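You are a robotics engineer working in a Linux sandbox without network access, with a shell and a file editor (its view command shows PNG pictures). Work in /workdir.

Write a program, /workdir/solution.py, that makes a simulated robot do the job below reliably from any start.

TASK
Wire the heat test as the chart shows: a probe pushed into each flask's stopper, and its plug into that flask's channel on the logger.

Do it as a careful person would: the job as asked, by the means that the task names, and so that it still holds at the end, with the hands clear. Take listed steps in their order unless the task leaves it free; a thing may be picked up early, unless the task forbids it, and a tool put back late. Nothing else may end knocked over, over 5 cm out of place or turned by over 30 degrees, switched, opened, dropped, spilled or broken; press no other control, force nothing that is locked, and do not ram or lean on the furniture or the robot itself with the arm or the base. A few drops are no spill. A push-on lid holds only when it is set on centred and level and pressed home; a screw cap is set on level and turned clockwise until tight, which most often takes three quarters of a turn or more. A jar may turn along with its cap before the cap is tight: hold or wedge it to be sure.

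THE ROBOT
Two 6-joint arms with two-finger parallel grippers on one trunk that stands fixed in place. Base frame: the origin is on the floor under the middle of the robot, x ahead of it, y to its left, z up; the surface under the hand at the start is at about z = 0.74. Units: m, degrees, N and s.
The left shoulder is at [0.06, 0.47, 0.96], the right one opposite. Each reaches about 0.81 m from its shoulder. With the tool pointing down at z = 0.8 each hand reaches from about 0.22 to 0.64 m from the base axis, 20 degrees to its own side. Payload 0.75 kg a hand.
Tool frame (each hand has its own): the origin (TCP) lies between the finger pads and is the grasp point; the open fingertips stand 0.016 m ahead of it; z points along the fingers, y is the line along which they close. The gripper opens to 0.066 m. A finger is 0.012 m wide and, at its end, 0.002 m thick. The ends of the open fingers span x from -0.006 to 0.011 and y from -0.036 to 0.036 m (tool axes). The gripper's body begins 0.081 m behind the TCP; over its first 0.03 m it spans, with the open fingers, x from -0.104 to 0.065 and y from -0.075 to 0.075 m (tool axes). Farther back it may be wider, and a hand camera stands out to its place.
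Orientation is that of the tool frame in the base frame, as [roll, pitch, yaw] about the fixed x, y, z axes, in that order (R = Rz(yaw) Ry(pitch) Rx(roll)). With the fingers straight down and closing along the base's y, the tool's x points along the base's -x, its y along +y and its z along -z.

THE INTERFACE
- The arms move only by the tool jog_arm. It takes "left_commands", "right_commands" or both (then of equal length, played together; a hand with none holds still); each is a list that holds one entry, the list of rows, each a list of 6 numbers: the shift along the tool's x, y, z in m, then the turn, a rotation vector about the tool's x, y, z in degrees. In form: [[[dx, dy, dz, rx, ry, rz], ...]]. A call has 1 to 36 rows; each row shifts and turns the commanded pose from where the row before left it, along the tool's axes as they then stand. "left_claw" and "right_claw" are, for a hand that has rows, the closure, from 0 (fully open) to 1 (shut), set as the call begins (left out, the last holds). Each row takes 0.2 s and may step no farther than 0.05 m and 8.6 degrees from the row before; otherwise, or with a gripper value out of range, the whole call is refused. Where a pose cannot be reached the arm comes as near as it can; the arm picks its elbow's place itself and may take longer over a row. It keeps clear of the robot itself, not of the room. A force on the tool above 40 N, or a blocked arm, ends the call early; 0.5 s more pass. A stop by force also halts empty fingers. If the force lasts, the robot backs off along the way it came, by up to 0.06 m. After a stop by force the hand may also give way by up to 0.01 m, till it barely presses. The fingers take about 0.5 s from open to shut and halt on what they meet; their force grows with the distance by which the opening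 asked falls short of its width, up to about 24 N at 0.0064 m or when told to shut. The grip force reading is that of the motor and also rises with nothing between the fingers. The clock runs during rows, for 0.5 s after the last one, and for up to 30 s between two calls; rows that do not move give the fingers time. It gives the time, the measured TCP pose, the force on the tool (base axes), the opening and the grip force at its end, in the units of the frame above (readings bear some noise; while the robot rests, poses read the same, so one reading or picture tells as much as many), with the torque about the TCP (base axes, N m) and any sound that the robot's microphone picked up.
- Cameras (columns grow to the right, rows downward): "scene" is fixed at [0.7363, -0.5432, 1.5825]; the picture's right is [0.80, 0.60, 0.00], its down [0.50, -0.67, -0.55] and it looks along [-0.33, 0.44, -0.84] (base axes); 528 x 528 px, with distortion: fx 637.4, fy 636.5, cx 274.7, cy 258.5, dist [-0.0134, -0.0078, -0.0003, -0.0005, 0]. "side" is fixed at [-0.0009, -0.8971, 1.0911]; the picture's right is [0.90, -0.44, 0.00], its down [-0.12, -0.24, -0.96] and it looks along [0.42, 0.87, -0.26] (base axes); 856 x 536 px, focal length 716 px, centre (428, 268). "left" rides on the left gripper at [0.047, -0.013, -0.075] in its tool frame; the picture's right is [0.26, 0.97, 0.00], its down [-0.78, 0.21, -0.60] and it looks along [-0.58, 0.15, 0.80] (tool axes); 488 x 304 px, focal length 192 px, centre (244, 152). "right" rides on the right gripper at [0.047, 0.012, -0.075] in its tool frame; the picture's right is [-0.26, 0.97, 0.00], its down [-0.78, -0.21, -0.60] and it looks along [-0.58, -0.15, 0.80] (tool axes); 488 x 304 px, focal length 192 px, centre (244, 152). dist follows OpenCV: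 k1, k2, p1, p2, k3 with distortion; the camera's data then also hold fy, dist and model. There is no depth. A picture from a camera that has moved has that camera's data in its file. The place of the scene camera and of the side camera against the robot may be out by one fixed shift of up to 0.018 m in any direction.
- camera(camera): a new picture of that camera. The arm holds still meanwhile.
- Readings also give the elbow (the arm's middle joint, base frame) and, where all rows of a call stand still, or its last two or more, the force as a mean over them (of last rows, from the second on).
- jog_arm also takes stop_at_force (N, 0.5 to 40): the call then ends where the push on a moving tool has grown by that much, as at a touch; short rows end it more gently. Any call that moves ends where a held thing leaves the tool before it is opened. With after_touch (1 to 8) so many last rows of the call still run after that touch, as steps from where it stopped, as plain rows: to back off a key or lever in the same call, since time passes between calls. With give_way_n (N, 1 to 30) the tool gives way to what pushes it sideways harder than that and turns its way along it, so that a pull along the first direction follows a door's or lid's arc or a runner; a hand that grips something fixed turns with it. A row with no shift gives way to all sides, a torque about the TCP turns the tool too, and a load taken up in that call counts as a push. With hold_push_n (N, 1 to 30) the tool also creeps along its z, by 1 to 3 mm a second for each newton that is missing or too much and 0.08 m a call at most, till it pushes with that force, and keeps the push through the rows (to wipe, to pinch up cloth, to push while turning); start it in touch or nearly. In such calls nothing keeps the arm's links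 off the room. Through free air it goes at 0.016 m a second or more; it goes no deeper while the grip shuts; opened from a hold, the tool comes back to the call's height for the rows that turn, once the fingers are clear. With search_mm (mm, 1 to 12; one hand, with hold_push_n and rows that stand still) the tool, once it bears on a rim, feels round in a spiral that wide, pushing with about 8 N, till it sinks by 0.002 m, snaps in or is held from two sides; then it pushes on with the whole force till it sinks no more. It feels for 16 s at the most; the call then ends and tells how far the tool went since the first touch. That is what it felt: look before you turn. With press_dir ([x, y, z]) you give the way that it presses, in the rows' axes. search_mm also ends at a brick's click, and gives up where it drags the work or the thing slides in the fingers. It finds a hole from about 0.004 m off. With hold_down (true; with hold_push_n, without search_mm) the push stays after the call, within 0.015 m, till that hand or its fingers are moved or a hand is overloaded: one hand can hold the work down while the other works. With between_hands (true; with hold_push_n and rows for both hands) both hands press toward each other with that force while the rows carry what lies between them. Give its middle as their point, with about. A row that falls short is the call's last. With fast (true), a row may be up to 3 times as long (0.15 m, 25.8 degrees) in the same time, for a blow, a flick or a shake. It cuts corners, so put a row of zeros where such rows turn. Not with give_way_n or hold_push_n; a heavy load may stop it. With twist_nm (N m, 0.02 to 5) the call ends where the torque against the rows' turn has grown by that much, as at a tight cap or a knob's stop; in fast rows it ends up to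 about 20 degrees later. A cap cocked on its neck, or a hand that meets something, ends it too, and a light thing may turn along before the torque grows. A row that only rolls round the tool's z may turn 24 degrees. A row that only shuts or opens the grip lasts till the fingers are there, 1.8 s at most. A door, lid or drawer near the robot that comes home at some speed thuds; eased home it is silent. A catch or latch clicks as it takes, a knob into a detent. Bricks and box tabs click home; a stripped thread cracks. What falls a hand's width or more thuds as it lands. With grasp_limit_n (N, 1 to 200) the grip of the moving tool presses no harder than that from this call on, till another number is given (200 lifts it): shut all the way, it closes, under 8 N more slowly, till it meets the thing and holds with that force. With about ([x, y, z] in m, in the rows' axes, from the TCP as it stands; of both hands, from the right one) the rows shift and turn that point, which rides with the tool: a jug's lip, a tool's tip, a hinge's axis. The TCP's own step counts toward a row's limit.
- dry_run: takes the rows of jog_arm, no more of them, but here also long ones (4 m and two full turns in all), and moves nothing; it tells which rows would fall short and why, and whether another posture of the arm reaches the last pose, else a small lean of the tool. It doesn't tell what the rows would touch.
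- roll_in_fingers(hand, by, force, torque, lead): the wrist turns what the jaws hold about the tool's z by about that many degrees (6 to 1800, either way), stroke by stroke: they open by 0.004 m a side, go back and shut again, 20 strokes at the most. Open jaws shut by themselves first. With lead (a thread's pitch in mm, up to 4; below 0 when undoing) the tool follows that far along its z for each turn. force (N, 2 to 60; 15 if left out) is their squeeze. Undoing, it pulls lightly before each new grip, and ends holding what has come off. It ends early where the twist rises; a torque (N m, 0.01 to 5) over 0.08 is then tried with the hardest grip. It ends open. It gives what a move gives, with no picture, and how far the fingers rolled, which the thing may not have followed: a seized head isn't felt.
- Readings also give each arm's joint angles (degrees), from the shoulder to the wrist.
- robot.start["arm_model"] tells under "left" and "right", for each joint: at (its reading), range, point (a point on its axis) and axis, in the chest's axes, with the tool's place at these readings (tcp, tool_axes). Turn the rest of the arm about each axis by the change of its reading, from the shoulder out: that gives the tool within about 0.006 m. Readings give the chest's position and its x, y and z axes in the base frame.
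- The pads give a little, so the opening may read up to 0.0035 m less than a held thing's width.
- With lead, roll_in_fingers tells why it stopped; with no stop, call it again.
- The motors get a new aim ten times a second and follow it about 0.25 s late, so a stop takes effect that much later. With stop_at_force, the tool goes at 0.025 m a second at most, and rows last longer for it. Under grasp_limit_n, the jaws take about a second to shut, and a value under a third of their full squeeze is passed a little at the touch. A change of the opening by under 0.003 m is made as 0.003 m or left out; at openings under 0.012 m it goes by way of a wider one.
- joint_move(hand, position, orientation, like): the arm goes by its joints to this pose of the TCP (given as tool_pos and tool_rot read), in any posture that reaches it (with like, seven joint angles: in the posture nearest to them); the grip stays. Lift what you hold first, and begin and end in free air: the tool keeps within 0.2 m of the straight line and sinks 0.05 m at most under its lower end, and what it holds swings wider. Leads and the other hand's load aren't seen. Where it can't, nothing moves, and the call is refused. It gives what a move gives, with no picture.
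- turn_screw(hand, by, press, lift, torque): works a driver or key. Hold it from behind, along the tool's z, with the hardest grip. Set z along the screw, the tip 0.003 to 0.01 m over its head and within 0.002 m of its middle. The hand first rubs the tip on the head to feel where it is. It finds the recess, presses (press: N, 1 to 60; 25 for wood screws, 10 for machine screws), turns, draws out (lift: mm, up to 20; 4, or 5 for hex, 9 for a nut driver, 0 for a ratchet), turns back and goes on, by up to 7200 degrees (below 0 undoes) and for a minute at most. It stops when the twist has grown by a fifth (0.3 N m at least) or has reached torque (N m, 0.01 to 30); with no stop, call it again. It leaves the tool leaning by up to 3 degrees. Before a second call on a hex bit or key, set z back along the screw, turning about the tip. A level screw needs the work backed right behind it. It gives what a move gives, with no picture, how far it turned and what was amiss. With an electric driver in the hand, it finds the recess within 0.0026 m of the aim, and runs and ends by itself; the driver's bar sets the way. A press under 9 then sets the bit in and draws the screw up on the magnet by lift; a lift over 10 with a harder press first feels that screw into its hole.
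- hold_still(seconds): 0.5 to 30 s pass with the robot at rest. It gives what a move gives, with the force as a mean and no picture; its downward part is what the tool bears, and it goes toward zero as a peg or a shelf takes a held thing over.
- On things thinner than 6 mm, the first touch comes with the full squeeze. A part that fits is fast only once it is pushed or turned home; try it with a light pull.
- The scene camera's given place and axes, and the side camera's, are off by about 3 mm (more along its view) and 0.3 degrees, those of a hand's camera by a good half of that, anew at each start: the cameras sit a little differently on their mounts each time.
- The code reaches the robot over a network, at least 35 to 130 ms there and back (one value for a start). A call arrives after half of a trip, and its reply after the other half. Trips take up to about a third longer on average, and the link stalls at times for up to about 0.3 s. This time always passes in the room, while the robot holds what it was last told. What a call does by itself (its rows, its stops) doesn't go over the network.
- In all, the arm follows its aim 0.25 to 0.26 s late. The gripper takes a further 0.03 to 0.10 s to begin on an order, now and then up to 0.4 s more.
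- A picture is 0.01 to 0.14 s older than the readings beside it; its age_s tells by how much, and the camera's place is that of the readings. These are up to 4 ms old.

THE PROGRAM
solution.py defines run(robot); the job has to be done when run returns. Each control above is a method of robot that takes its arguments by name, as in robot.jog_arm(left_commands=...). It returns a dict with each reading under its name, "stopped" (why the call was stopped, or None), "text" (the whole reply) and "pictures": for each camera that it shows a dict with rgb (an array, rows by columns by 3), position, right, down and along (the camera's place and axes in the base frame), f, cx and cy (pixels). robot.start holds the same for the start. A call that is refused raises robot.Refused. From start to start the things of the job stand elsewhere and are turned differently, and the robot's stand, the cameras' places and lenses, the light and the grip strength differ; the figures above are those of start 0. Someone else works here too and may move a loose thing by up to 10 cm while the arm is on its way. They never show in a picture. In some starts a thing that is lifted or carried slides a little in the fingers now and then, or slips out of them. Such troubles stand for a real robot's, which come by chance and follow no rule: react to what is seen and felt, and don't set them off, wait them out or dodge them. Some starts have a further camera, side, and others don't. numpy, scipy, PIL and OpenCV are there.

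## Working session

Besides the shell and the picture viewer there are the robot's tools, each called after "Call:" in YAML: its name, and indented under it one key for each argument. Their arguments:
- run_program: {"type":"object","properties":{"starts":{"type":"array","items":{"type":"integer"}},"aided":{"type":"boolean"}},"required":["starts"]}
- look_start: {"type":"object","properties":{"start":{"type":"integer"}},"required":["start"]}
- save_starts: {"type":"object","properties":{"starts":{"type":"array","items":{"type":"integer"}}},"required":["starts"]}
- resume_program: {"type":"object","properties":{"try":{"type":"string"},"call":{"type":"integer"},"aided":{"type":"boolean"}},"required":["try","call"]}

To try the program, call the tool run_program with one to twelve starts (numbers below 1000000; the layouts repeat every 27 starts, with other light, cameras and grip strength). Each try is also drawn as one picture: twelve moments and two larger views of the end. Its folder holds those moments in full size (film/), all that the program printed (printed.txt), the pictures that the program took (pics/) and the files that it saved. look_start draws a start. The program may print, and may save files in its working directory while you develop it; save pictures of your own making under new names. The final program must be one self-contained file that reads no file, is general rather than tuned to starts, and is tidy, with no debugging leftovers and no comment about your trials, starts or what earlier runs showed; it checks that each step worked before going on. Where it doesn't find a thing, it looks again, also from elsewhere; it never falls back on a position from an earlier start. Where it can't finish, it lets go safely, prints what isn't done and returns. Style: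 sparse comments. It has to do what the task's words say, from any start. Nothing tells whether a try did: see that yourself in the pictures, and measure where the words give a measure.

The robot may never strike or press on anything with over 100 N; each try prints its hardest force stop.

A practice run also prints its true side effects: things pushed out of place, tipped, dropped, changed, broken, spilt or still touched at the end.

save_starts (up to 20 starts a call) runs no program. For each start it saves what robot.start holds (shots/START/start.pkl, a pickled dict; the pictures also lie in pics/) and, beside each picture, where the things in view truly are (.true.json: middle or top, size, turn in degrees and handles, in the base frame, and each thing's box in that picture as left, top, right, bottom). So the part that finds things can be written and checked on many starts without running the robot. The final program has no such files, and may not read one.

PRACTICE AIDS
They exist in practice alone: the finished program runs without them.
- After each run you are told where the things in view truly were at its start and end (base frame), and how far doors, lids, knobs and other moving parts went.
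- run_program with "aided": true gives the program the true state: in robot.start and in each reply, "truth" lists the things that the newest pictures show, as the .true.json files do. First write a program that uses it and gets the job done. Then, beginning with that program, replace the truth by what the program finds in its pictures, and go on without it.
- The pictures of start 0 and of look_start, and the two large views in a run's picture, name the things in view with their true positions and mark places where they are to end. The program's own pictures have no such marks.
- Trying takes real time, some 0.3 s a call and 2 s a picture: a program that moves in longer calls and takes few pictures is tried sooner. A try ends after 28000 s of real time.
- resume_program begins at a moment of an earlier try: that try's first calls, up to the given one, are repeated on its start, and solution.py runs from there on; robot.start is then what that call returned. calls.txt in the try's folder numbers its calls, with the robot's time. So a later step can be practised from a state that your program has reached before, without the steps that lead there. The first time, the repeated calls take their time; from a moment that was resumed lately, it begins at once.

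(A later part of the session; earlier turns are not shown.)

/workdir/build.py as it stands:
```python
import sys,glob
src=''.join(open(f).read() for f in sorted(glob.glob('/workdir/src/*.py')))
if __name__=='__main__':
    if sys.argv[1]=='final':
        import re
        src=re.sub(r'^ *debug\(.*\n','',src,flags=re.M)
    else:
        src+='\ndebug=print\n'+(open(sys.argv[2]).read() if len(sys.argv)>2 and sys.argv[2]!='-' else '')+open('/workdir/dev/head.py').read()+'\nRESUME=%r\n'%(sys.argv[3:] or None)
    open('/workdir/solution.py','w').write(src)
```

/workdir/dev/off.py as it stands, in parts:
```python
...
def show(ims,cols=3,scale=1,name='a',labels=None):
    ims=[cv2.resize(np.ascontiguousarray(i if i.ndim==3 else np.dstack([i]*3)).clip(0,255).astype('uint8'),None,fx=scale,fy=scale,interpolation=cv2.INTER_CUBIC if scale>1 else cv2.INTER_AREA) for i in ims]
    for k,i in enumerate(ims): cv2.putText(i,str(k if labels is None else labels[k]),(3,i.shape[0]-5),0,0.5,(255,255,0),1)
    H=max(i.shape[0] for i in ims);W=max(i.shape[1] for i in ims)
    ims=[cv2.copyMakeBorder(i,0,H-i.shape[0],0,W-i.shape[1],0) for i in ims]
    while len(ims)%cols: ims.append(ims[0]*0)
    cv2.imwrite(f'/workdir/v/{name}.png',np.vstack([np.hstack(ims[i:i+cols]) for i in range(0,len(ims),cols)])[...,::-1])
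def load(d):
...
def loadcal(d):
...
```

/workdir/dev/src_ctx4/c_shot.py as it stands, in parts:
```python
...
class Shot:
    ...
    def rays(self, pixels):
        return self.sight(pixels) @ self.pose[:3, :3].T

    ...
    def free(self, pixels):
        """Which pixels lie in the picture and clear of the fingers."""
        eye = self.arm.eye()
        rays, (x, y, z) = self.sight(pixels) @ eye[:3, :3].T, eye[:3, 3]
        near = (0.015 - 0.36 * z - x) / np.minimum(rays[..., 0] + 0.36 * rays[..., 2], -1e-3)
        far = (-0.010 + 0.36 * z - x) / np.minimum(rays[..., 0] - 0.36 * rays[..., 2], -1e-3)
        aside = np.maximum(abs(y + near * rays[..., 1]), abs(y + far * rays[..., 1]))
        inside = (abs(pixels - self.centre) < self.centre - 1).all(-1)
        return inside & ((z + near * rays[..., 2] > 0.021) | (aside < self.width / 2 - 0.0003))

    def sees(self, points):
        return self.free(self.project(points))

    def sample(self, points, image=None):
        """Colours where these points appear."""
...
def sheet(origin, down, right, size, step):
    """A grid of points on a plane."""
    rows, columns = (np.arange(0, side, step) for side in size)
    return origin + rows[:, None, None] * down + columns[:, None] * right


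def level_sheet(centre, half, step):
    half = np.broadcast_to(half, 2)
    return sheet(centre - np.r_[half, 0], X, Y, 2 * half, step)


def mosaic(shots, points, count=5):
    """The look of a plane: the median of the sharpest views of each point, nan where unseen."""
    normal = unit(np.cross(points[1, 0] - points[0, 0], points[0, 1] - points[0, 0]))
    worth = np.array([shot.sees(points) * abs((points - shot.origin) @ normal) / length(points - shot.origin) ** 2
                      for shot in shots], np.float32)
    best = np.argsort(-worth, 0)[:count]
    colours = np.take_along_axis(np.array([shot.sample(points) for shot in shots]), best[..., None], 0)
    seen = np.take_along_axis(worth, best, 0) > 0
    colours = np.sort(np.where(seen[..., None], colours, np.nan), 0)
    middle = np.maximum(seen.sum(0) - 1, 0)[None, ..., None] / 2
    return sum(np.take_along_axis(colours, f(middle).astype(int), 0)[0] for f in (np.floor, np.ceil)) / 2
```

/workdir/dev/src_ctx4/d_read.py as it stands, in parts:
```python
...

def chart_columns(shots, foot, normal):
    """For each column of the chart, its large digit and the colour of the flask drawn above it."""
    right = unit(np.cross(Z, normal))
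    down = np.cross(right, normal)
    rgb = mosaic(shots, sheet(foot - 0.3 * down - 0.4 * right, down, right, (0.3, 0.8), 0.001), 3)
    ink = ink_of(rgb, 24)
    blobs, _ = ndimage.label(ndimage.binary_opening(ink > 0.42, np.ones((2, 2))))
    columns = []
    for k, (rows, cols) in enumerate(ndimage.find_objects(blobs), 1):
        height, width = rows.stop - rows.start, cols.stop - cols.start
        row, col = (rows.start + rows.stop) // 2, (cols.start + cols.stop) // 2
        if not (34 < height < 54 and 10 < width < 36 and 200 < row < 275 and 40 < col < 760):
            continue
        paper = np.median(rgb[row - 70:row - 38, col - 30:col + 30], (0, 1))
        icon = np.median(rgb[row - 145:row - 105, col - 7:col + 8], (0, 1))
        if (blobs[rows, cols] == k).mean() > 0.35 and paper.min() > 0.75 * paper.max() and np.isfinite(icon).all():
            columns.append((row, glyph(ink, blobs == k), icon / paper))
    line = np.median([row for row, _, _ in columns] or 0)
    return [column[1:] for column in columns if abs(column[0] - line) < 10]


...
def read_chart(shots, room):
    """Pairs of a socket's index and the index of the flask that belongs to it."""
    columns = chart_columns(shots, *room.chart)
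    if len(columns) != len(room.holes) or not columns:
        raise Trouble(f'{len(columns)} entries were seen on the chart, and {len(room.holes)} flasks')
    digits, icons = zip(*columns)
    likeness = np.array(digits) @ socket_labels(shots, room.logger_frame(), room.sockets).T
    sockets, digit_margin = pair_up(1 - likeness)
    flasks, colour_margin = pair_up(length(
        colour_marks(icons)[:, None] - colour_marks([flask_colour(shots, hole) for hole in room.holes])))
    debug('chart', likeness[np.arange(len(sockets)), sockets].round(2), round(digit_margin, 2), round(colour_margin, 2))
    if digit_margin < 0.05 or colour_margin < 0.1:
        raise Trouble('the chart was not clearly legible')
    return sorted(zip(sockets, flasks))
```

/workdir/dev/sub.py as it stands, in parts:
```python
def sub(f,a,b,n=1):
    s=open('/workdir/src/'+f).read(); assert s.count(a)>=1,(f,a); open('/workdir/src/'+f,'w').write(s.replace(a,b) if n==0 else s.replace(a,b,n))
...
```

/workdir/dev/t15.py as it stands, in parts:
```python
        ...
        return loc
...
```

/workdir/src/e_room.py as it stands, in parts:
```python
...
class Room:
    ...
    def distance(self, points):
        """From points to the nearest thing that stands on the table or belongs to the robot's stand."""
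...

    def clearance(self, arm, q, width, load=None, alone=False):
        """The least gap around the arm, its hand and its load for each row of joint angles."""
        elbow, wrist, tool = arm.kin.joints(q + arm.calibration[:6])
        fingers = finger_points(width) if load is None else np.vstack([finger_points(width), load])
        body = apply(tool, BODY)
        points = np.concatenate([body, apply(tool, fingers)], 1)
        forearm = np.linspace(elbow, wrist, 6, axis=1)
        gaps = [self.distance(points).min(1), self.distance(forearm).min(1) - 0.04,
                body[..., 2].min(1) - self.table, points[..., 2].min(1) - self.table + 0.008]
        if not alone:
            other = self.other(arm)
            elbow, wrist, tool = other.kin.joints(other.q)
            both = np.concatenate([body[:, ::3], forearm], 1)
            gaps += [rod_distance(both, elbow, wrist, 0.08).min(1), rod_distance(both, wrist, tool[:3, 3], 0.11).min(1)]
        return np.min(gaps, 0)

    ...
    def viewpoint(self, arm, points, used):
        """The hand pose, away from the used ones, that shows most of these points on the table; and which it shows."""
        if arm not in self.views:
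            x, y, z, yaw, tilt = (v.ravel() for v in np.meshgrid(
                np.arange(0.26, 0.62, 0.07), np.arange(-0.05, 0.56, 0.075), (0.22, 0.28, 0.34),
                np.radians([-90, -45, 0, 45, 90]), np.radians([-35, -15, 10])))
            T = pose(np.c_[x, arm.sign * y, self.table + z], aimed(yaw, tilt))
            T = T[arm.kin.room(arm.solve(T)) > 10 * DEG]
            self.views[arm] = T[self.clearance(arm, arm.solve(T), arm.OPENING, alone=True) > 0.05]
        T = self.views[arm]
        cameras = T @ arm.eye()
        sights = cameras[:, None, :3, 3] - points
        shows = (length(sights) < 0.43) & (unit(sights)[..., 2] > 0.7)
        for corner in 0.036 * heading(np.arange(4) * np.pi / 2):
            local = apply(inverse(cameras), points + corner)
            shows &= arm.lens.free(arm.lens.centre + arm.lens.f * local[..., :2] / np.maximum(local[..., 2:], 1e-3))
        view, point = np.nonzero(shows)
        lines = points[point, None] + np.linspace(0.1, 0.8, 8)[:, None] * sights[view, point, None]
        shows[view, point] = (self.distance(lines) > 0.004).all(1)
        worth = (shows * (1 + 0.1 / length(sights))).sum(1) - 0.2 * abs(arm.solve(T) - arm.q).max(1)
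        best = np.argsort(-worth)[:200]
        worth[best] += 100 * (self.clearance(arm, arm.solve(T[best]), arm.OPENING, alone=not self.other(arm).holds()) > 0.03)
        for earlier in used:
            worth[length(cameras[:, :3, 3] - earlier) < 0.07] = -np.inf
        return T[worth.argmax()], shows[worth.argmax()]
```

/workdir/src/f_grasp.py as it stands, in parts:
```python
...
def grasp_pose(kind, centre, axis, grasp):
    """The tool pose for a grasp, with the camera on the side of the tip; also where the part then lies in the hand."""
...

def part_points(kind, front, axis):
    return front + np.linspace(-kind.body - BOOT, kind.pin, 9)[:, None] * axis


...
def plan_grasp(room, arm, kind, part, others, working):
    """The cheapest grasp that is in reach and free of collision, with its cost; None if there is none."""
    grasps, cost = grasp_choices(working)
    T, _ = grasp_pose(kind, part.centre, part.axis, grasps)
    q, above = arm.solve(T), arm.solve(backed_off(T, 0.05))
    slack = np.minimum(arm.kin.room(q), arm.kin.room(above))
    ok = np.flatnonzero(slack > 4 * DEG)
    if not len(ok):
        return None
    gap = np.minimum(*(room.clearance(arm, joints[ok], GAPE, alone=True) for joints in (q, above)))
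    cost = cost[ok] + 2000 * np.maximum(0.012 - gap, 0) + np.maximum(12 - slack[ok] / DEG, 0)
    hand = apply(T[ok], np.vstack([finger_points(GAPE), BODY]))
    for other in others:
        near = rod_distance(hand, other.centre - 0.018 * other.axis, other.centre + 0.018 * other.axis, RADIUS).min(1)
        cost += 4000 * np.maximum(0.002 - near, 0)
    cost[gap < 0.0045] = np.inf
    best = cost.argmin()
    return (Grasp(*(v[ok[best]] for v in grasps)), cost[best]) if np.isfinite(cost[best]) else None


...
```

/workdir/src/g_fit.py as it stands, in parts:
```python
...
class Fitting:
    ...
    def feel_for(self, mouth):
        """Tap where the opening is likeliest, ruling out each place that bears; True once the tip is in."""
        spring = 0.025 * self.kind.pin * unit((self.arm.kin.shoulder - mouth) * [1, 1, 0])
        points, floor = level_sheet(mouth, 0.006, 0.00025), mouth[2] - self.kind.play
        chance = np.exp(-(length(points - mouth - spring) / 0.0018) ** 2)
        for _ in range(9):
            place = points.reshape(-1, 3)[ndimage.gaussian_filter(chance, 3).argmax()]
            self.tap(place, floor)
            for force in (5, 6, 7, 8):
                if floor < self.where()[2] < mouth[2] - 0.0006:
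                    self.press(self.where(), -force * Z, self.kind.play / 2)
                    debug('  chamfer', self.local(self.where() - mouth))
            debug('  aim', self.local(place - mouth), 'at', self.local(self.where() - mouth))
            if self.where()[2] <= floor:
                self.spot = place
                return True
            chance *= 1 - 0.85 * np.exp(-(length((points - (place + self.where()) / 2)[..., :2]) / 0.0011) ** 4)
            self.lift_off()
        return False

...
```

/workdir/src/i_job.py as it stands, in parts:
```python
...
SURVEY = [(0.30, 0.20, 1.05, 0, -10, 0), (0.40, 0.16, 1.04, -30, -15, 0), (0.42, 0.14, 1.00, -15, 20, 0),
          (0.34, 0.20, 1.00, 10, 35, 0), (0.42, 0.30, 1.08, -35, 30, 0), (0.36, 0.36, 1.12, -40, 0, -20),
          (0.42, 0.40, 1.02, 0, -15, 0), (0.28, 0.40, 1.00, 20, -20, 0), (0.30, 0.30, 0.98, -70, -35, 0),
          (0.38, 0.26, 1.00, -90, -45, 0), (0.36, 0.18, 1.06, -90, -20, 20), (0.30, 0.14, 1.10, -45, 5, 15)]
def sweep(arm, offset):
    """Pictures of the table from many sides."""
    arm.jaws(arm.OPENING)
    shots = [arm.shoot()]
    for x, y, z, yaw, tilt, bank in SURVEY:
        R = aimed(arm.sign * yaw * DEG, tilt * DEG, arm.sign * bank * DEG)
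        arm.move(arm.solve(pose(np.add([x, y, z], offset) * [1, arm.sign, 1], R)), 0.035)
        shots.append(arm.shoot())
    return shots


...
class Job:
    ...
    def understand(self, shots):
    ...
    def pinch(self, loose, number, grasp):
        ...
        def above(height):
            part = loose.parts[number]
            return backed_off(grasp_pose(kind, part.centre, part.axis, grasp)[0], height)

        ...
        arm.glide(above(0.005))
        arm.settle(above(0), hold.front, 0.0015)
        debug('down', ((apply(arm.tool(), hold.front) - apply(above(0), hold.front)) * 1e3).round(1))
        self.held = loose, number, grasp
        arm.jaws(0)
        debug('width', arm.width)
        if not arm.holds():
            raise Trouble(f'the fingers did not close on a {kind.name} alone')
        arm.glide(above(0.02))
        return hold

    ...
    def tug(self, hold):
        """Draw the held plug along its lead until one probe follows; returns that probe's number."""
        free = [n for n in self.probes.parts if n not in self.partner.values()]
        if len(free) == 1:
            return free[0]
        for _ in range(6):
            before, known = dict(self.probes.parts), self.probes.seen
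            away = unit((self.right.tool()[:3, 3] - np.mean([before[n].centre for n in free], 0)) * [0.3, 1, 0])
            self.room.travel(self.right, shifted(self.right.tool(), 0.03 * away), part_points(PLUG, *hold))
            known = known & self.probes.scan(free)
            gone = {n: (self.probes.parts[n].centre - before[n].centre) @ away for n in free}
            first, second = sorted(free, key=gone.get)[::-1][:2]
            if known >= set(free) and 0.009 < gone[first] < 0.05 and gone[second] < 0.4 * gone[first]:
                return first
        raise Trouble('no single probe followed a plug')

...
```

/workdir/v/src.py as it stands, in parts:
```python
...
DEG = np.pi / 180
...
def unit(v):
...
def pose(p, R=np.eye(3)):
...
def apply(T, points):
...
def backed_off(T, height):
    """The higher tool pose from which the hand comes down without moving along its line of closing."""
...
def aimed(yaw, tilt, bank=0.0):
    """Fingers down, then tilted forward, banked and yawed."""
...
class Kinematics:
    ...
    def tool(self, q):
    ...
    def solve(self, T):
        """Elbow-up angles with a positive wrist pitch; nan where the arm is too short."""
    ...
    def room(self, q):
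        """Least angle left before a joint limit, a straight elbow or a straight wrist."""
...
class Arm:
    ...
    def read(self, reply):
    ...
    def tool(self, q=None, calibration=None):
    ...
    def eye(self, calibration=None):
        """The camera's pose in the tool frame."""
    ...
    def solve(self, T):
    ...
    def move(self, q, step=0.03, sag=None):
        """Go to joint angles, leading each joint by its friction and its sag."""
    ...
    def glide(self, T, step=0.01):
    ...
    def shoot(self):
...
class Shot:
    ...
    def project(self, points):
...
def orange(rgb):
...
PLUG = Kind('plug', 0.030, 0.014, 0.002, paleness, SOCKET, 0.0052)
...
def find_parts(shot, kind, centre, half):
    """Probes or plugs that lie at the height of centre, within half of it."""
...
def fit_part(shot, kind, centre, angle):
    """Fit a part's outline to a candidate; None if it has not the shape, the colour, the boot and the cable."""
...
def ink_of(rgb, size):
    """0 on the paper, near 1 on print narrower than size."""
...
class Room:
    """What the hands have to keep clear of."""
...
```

View /workdir/v/a.png

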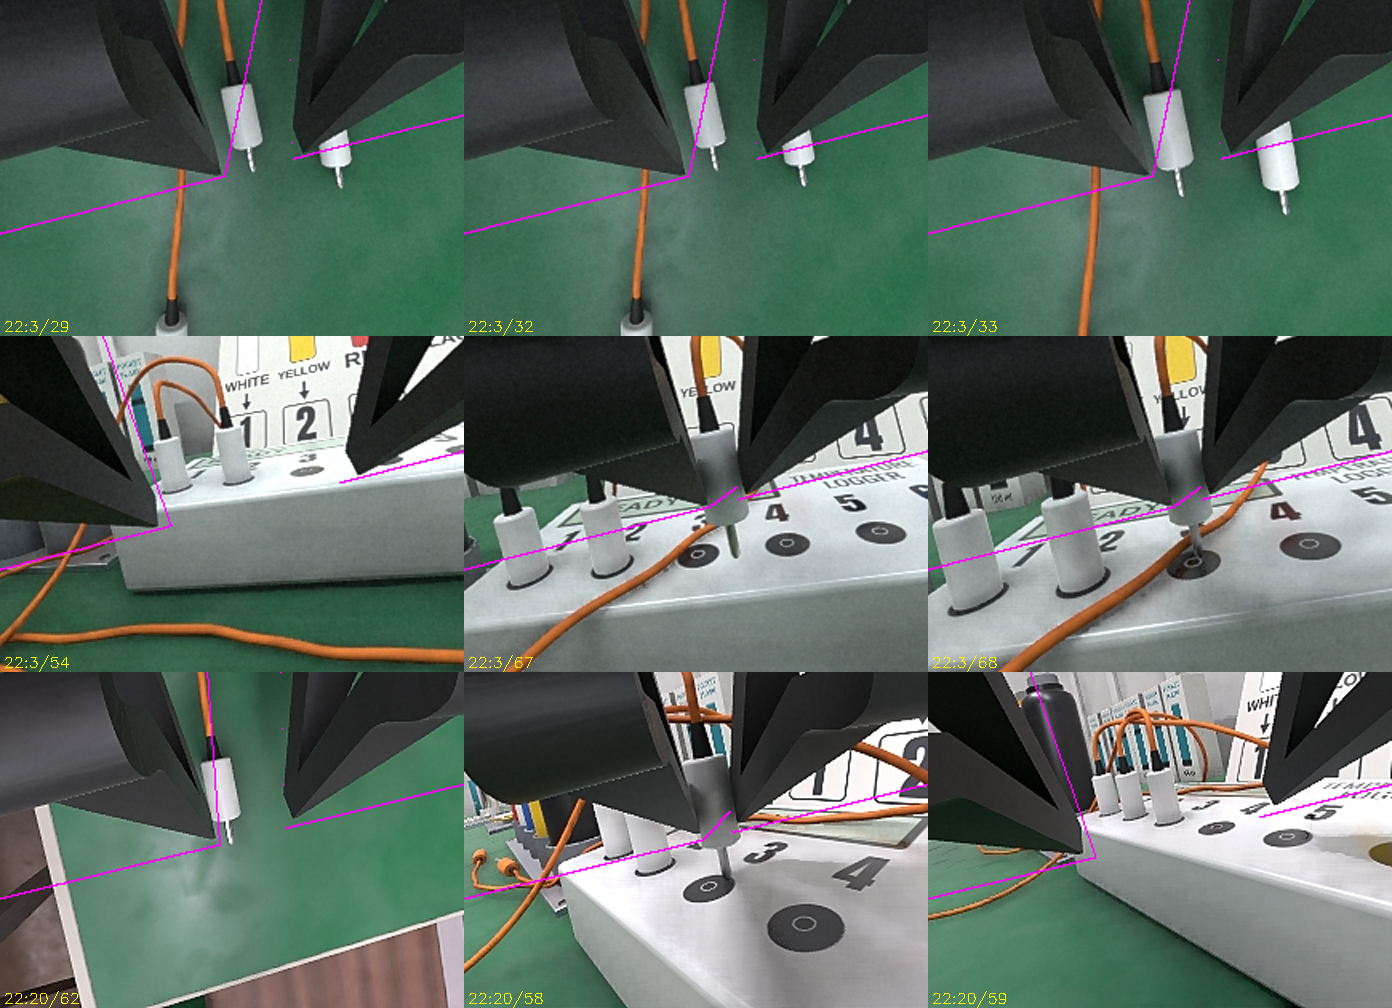

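```bash
cd /workdir && python3 - <<'E'
exec(open('/workdir/dev/off.py').read())
r,arms,shots=loadcal('22:3'); ks=[64,65,66,67,68,69,70,71,72,74,76,78,80,53]
print(arms[1].eye()[:3,3], arms[1].mount[:3,3])
show([shots[k-1].rgb[45:155,200:290][::-1,::-1] for k in ks],7,2.4,labels=ks)
E
grep -E "marks|hold|pin " runs/022_start3/out.txt | awk -F'[c ]' '$2>250&&$2<560' | cut -c1-120; grep "^\[c2[345]" runs/022_start3/out.txt | cut -c1-120 | head -20
```

```text
[ 0.0459  0.0148 -0.0754] [ 0.0468  0.0134 -0.0759]
[c253 p64] pin 0.5 2.9 2.86
[c253 p64] marks [[-28.5, 2.0], [1.75, 2.0], [13.0, 0.0]] 10.1
[c253 p64] hold [ 0.6  0.4 -1.1] [-3.1 -1.6] 4.2 3.2 True
[c262 p67] pin 0.0 -0.6 2.84
[c262 p67] marks [[-28.25, 1.0], [4.25, 1.0], [16.5, -0.25]] 15.6
[c262 p67] hold [1.6 0.4 0. ] [ 4.  -0.7] 1.5 0.7 True
[c387 p71] pin 0.0 1.1 2.95
[c387 p71] marks [[-29.5, 0.0], [1.25, 0.0], [11.5, 0.25]] 14.3
[c387 p71] hold [-0.6  0.1 -0.7] [-4.7 -0.6] 1.3 1.2 True
[c522 p75] pin 0.0 0.0 2.99
[c522 p75] marks [[-29.0, -0.25], [2.0, -0.25], [12.0, 0.0]] 12.3
[c522 p75] hold [-0.5  0.  -0.4] [-3.2 -0.6] 0.6 0.6 True
[c542 p79] pin 0.0 0.0 2.99
[c542 p79] marks [[-28.5, -0.25], [3.25, -0.25], [13.75, 0.0]] 16.7
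[c542 p79] hold [ 0.2  0.1 -0.2] [-0.1 -0.3] 0.2 0.1 True
[c232 p58] scan probe 1 looks; {0: [-1.0, 0.0], 1: [-0.0, 1.0], 2: [-0.0, 0.0], 3: [-0.0, 0.0], 4: [-0.0, 0.0]} 5
[c235 p59] scan plug 1 looks; {0: [0.0, 0.0], 1: [-0.0, -0.0], 4: [-0.0, -0.0]} 3
[c235 p59] plans 4 6
[c235 p59] == grasp plug 0 [ 0.3468 -0.2886] [-0.2  -0.98] [41.  0.  0.]
[c244 p61] down [0.7 0.3 1. ]
[c245 p61] width 0.0125
[c251 p63] scan probe 2 looks; {0: [0.0, -0.0], 1: [0.0, 0.0], 2: [0.0, 0.0], 3: [0.0, 0.0], 4: [-7.0, -32.0]} 5
[c251 p63] partner {2: 1, 3: 2, 0: 4}
[c253 p64] pin 0.5 2.9 2.86
[c253 p64] marks [[-28.5, 2.0], [1.75, 2.0], [13.0, 0.0]] 10.1
[c253 p64] hold [ 0.6  0.4 -1.1] [-3.1 -1.6] 4.2 3.2 True
[c253 p64] yaw 15 slack [23.] gap [0.0103]
[c253 p64] swing 3 [ 0.41 -0.18  0.84]
[c254 p64] swing 3 [ 0.48 -0.01  1.04]
```

View /workdir/v/a.png

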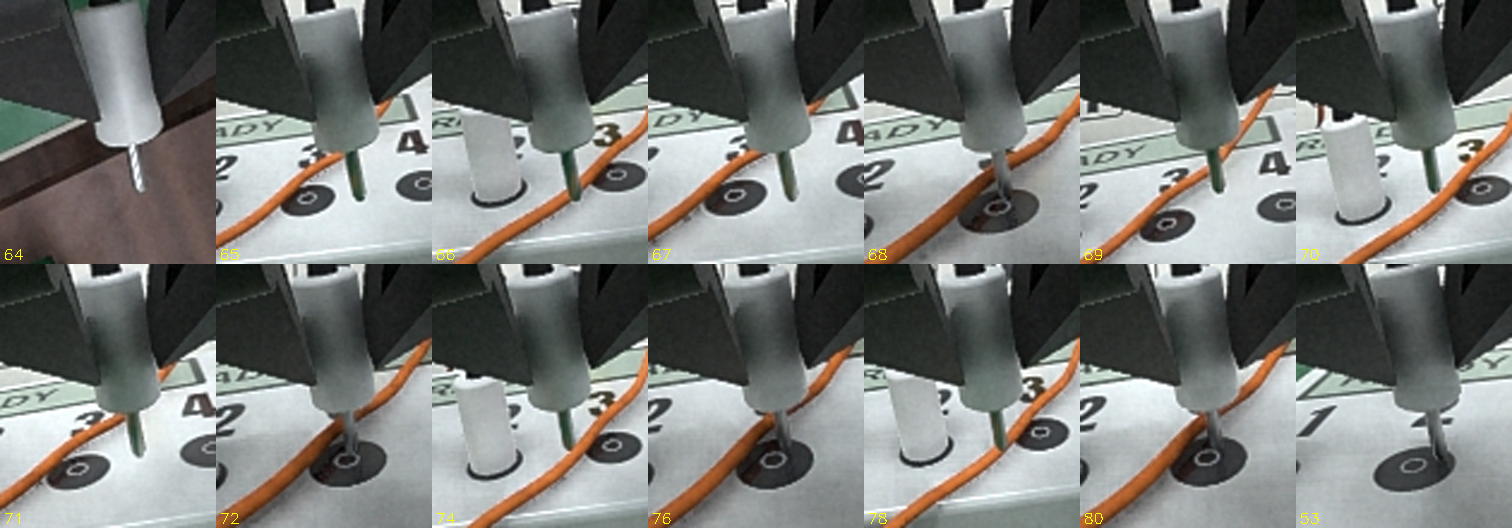

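```bash
cd /workdir && python3 - <<'E'
exec(open('/workdir/dev/off.py').read())
ims=[];lab=[]
for d,ks in (('22:3',[29,54]),('22:20',[62,124 and 27]),('20:0',[29,81])):
    r,arms,shots=loadcal(d)
    for k in ks:
        s=shots[k-1]; im=cv2.resize(np.sqrt(s.rgb*255),None,fx=2,fy=2)
        for sg in (-1,1):
            for (x0,sl,col) in ((0.009,0.36,(255,0,255)),(0.006,0.2,(255,255,0)),(0.004,0.1,(0,255,255)),(-0.004,-0.36,(255,0,0))):
                P=np.array([(x0+sl*dd,sg*s.width/2,0.016-dd) for dd in np.arange(0,0.07,0.01)])
                for u in s.project(apply(s.tool,P)): cv2.circle(im,tuple(np.round(u*2+0.5).astype(int)),2,col,-1)
        ims.append(im[60:560,200:760][::-1,::-1]); lab.append(f'{d}/{k}'); print(d,k,s.arm.eye()[:3,3],s.width)
show(ims,3,0.9,labels=lab)
E
```

```text
22:3 29 [ 0.0459  0.0148 -0.0754] 0.0269
22:3 54 [ 0.0459  0.0148 -0.0754] 0.0656
22:20 62 [ 0.0489  0.0138 -0.0787] 0.0267
22:20 27 [ 0.0459 -0.0134 -0.0742] 0.066
20:0 29 [ 0.0473  0.0134 -0.0777] 0.027
20:0 81 [ 0.0473 -0.0136 -0.0744] 0.027
```

View /workdir/v/a.png

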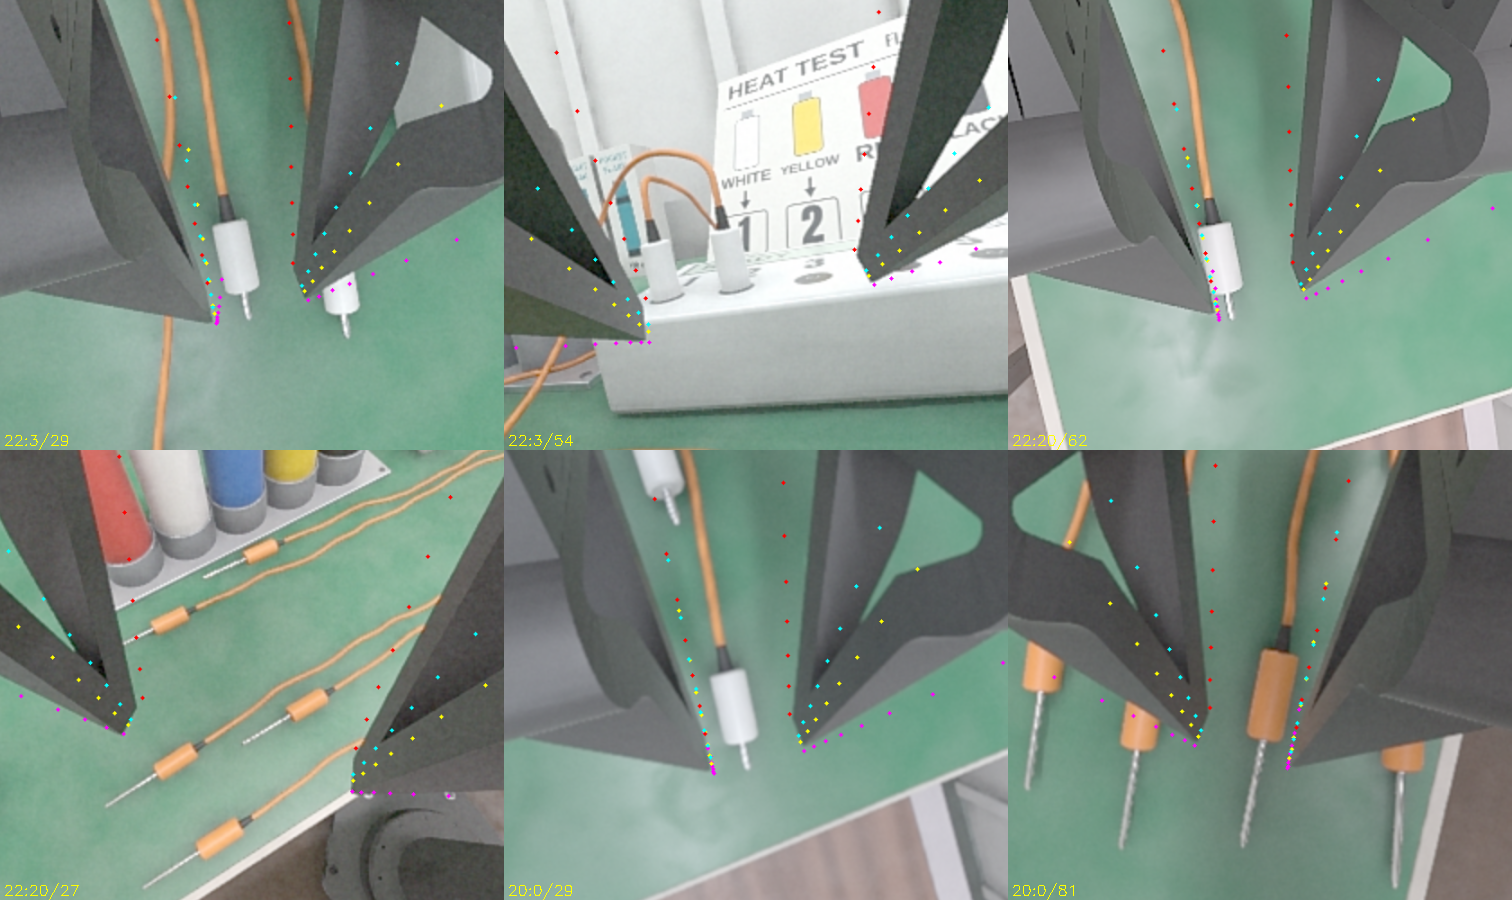

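```bash
cd /workdir && python3 - <<'E'
exec(open('/workdir/dev/sub.py').read())
sub('c_shot.py',"aside = np.maximum(abs(y + near * rays[..., 1]), abs(y + far * rays[..., 1]))","aside = np.maximum(*(abs(y + t * rays[..., 1]) - 0.08 * (0.016 - z - t * rays[..., 2]) for t in (near, far)))")
sub('f_grasp.py',"def part_points(",'''def peering(arm, T, height):
    """A pose above a grasp from which the camera sees the part between the fingers."""
    return backed_off(T, height) @ pose(-0.1 * arm.sign * height * Y)


def part_points(''')
sub('f_grasp.py',"arm.solve(backed_off(T, 0.05))","arm.solve(peering(arm, T, 0.05))")
sub('i_job.py',"return backed_off(grasp_pose(kind, part.centre, part.axis, grasp)[0], height)","return peering(arm, grasp_pose(kind, part.centre, part.axis, grasp)[0], height)")
sub('i_job.py',"arm.glide(above(0.02))\n        return hold","arm.glide(backed_off(arm.tool(), 0.02))\n        return hold")
sub('g_fit.py',"        for _ in range(9):\n            place","        for _ in range(6):\n            place")
E
python3 dev/t15.py 22:3/29/0.443/-0.2 22:20/62/0.365/-0.443 | cut -c1-220
cat > dev/t20.py <<'E'
exec(open('/workdir/dev/off.py').read())
ims=[]
for d in sys.argv[1:]:
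    r,arms,shots=load(d); shots=shots[:26]; j=Job.__new__(Job); j.arms=j.left,j.right=arms; j.room=Room(arms)
    try: j.understand(shots)
    except Trouble as t: print(t)
    foot,normal=j.room.chart; right = unit(np.cross(Z, normal)); down = np.cross(right, normal); print(foot,normal)
    rgb = mosaic(shots, sheet(foot - 0.3 * down - 0.4 * right, down, right, (0.3, 0.8), 0.001), 3)
    ink = ink_of(rgb, 24); ims+=[np.nan_to_num(rgb),255*ndimage.binary_opening(ink > 0.42, np.ones((2, 2)))]
show(ims,2,0.9)
E
python3 dev/t20.py 22:7 | tail -4
```

```text
22:3/29/0.443/-0.2
[]
22:20/62/0.365/-0.443
  line 535 [ 0.365 -0.443] 1084 {'fit': 0.89, 'body': [212.5, 209.45, 214.13], 'ground': [66.32, 95.24, 79.99], 'boots': [0.0, 1.0]} OK
[Part(centre=array([ 0.3654, -0.443 ,  0.7501]), axis=array([-0.0061, -1.    , -0.    ]), score=np.float64(1.8563595119000336))]
socket row 0.50477505
holes [0.18, 0.179, 0.178, 0.172, 0.136, 0.091, 0.079, 0.072]
4 entries were seen on the chart, and 5 flasks
[ 0.6482 -0.0842  0.7424] [-0.8643  0.0697  0.4982]
```

View /workdir/v/a.png

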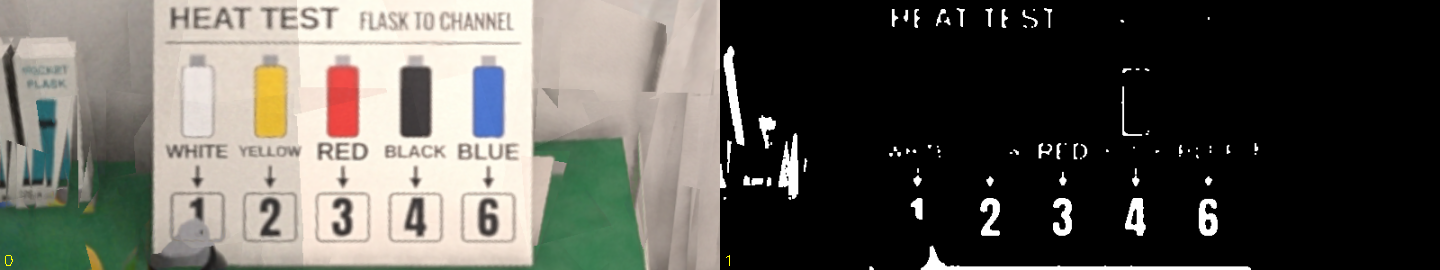

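```bash
cd /workdir && python3 - <<'E'
exec(open('/workdir/dev/sub.py').read())
sub('c_shot.py',"def mosaic(shots, points, count=5):","def mosaic(shots, points, count=5, room=None):")
sub('c_shot.py',"""    best = np.argsort(-worth, 0)[:count]
""","""    if room:
        for shot, value in zip(shots, worth):
            value *= cv2.resize(room.in_sight(shot.origin, points[4::8, 4::8]).astype(np.float32), value.shape[::-1]) > 0.9
    best = np.argsort(-worth, 0)[:count]
""")
sub('d_read.py',"def chart_columns(shots, foot, normal):","def chart_columns(shots, room):")
sub('d_read.py',"""    right = unit(np.cross(Z, normal))
    down = np.cross(right, normal)
    rgb = mosaic(shots, sheet(foot - 0.3 * down - 0.4 * right, down, right, (0.3, 0.8), 0.001), 3)""","""    foot, normal = room.chart
    right = unit(np.cross(Z, normal))
    down = np.cross(right, normal)
    rgb = mosaic(shots, sheet(foot - 0.3 * down - 0.4 * right, down, right, (0.3, 0.8), 0.001), 3, room)""")
sub('d_read.py',"chart_columns(shots, *room.chart)","chart_columns(shots, room)")
sub('e_room.py',"    def clearance(",'''    def in_sight(self, origin, points):
        """Whether nothing known stands between a camera and these points."""
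        lines = points[..., None, :] + np.linspace(0.08, 0.85, 14)[:, None] * (origin - points)[..., None, :]
        return (self.distance(lines) > 0.004).all(-1)

    def clearance(''')
sub('e_room.py',"""        lines = points[point, None] + np.linspace(0.1, 0.8, 8)[:, None] * sights[view, point, None]
        shows[view, point] = (self.distance(lines) > 0.004).all(1)
""","""        shows[view, point] = self.in_sight(cameras[view, :3, 3], points[point])
""")
sub('i_job.py',"""        arm.move(arm.solve(pose(np.add([x, y, z], offset) * [1, arm.sign, 1], R)), 0.035)
        shots.append(arm.shoot())
""","""        q = arm.solve(pose(np.add([x, y, z], offset) * [1, arm.sign, 1], R))
        if arm.kin.room(q) > -4 * DEG:
            arm.move(q, 0.035)
            shots.append(arm.shoot())
""")
E
sed -i 's/(0.3, 0.8), 0.001), 3)/(0.3, 0.8), 0.001), 3, j.room)/' dev/t20.py; python3 dev/t20.py 22:7 22:3 22:20 | grep -v "^socket\|^holes\|^ \[\[\|^calib" | cut -c1-150; cat > /tmp/t.py <<'E'
exec(open('/workdir/dev/off.py').read())
r,arms,shots=loadcal('22:3')
for a in arms:
  print([int(a.kin.room(a.solve(pose(np.array([x,y*a.sign,z]),aimed(a.sign*yaw*DEG,t*DEG,a.sign*b*DEG))))/DEG) for x,y,z,yaw,t,b in SURVEY])
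s=shots[28]; c=np.array([0.443,-0.19,0.7495])
print(fit_part(s,PLUG,c,np.pi/2))
pts=level_sheet(c,0.04,0.001); show([s.sample(pts),255*orange(s.sample(pts)),255*s.sees(pts)],3,4,name='b')
print(s.origin, find_parts(s,PLUG,c,0.03))
E
python3 /tmp/t.py
```

```text
 [-0.0377  0.0244 -0.448  -0.7881  1.0554  1.0769 -0.0103 -0.2141  0.098   0.1801  0.4411  1.1435 -0.0064 -0.007  -0.0038]]
chart [0.98 0.96 0.94 0.95 0.99] 0.24 0.32
table 0.7424813852195004 wiring [[0, 1, 2, 3, 5], [3, 1, 4, 0, 2]] [[[0.229, 0.378], [0.267, 0.448], [0.314, 0.434], [0.374, 0.407], [0.38, 0.32]], [[
[ 0.6482 -0.0842  0.7424] [-0.8643  0.0697  0.4982]
 [ 0.1556 -0.1894  0.1216 -2.0298 -0.2044  1.1792 -0.0308 -0.0889 -0.0615  1.6038  0.1036  0.6139 -0.0652  0.208   0.1224]]
chart [0.97 0.98 0.98 0.97 0.99] 0.19 0.34
table 0.7430137076682823 wiring [[0, 1, 2, 3, 5], [3, 1, 4, 0, 2]] [[[0.268, 0.428], [0.385, 0.441], [0.336, 0.492], [0.438, 0.446], [0.471, 0.321]], 
[ 0.6769 -0.0809  0.7431] [-0.8586  0.1155  0.4994]
 [-0.9285 -0.1041 -0.1386  1.2416  0.2519 -0.2957  0.0233 -0.087  -0.123   0.0618 -0.5602 -3.854  -0.1249  0.0749  0.0533]]
chart [0.98 0.97 0.96 0.98 0.93] 0.17 0.31
table 0.7426176144740955 wiring [[0, 1, 2, 3, 5], [3, 1, 4, 0, 2]] [[[0.311, 0.297], [0.367, 0.178], [0.383, 0.3], [0.511, 0.243], [0.536, 0.122]], [[
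[ 0.7288 -0.3135  0.7425] [-0.8651  0.0595  0.498 ]
[28, 9, 55, 56, 51, 16, 25, 32, 22, 13, 28, 26]
[30, 10, 55, 55, 50, 17, 26, 33, 23, 14, 29, 28]
None
[ 0.3869 -0.1589  0.8953] []
```

View /workdir/v/a.png

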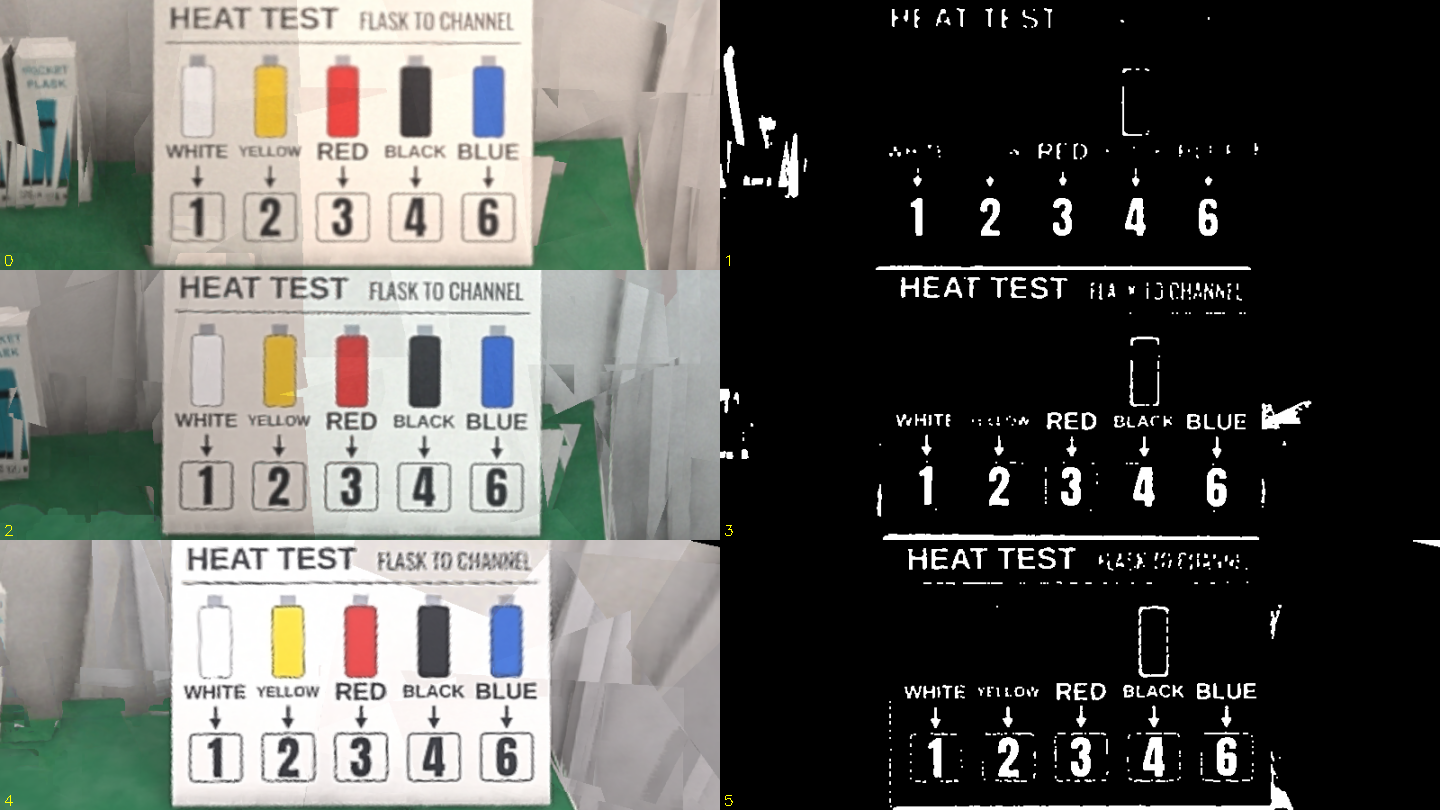

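```bash
cd /workdir && python3 dev/t15.py 22:3/29/0.399/-0.18 | cut -c1-200; cat > dev/res.py <<'E'
# res.py RUN : per start summary and jumps of things seen in the truth
import sys,glob,pickle,re,numpy as np
for d in sorted(glob.glob('/workdir/runs/%03d_start*'%int(sys.argv[1])),key=lambda d:int(d.split('start')[1])):
    t=open(d+'/out.txt').read()
    heard=[(i+1,l[2]['heard']) for i,l in enumerate(pickle.load(open(d+'/rec.pkl','rb'))[1]) if isinstance(l[2],dict) and l[2].get('heard') and 'snap'!=str(l[2]['heard']).strip("[]'")]
    print(d.split('_')[1],'aims',t.count(' aim '),'lineups',t.count('spots'),'seats',' '.join(a[0]+b for a,b in re.findall(r'seat (\w+) (\S+)',t)),'leads',[int(a) for a in re.findall(r'lead on it \((\d+)',t) if int(a)>5],'looks',[int(a) for a in re.findall(r'(\d+) looks',t) if int(a)>3],'shift',[float(a) for a in re.findall(r'shift (\S+)',t) if abs(float(a))>1.2],heard)
E
python3 dev/res.py 22; python3 build.py dev
```

```text
22:3/29/0.399/-0.18
  line 538 [ 0.402 -0.182] 1470 {'fit': 0.88, 'body': [178.84, 185.02, 187.57], 'ground': [50.87, 78.7, 65.25], 'boots': [0.0, 1.0]} OK
  line 526 [ 0.379 -0.222] 1119 {'fit': 0.24, 'body': [90.95, 121.35, 110.1], 'ground': [89.98, 114.95, 100.72]} 
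  line 526 [ 0.357 -0.222] 1080 {'fit': 0.35, 'body': [100.84, 129.44, 112.72], 'ground': [99.43, 114.68, 95.94]} 
  line 526 [ 0.359 -0.212] 810 {'fit': 0.35, 'body': [100.96, 129.86, 113.33], 'ground': [101.28, 114.01, 96.99]} 
[Part(centre=array([ 0.4023, -0.1817,  0.7505]), axis=array([ 0.0147, -0.9999, -0.    ]), score=np.float64(1.8420747426749884))]
start3 aims 25 lineups 8 seats T0.3 T0.3 T-0.8 T0.3 T0.0 leads [18, 18, 19, 27] looks [] shift [-1.5, -1.3] []
start7 aims 0 lineups 0 seats  leads [] looks [] shift [] []
start10 aims 6 lineups 5 seats T0.5 T0.0 T0.8 T0.5 T0.3 leads [] looks [] shift [] []
start20 aims 11 lineups 5 seats T-0.3 T-0.3 T-0.5 T-0.8 T-0.5 leads [] looks [] shift [] []
```

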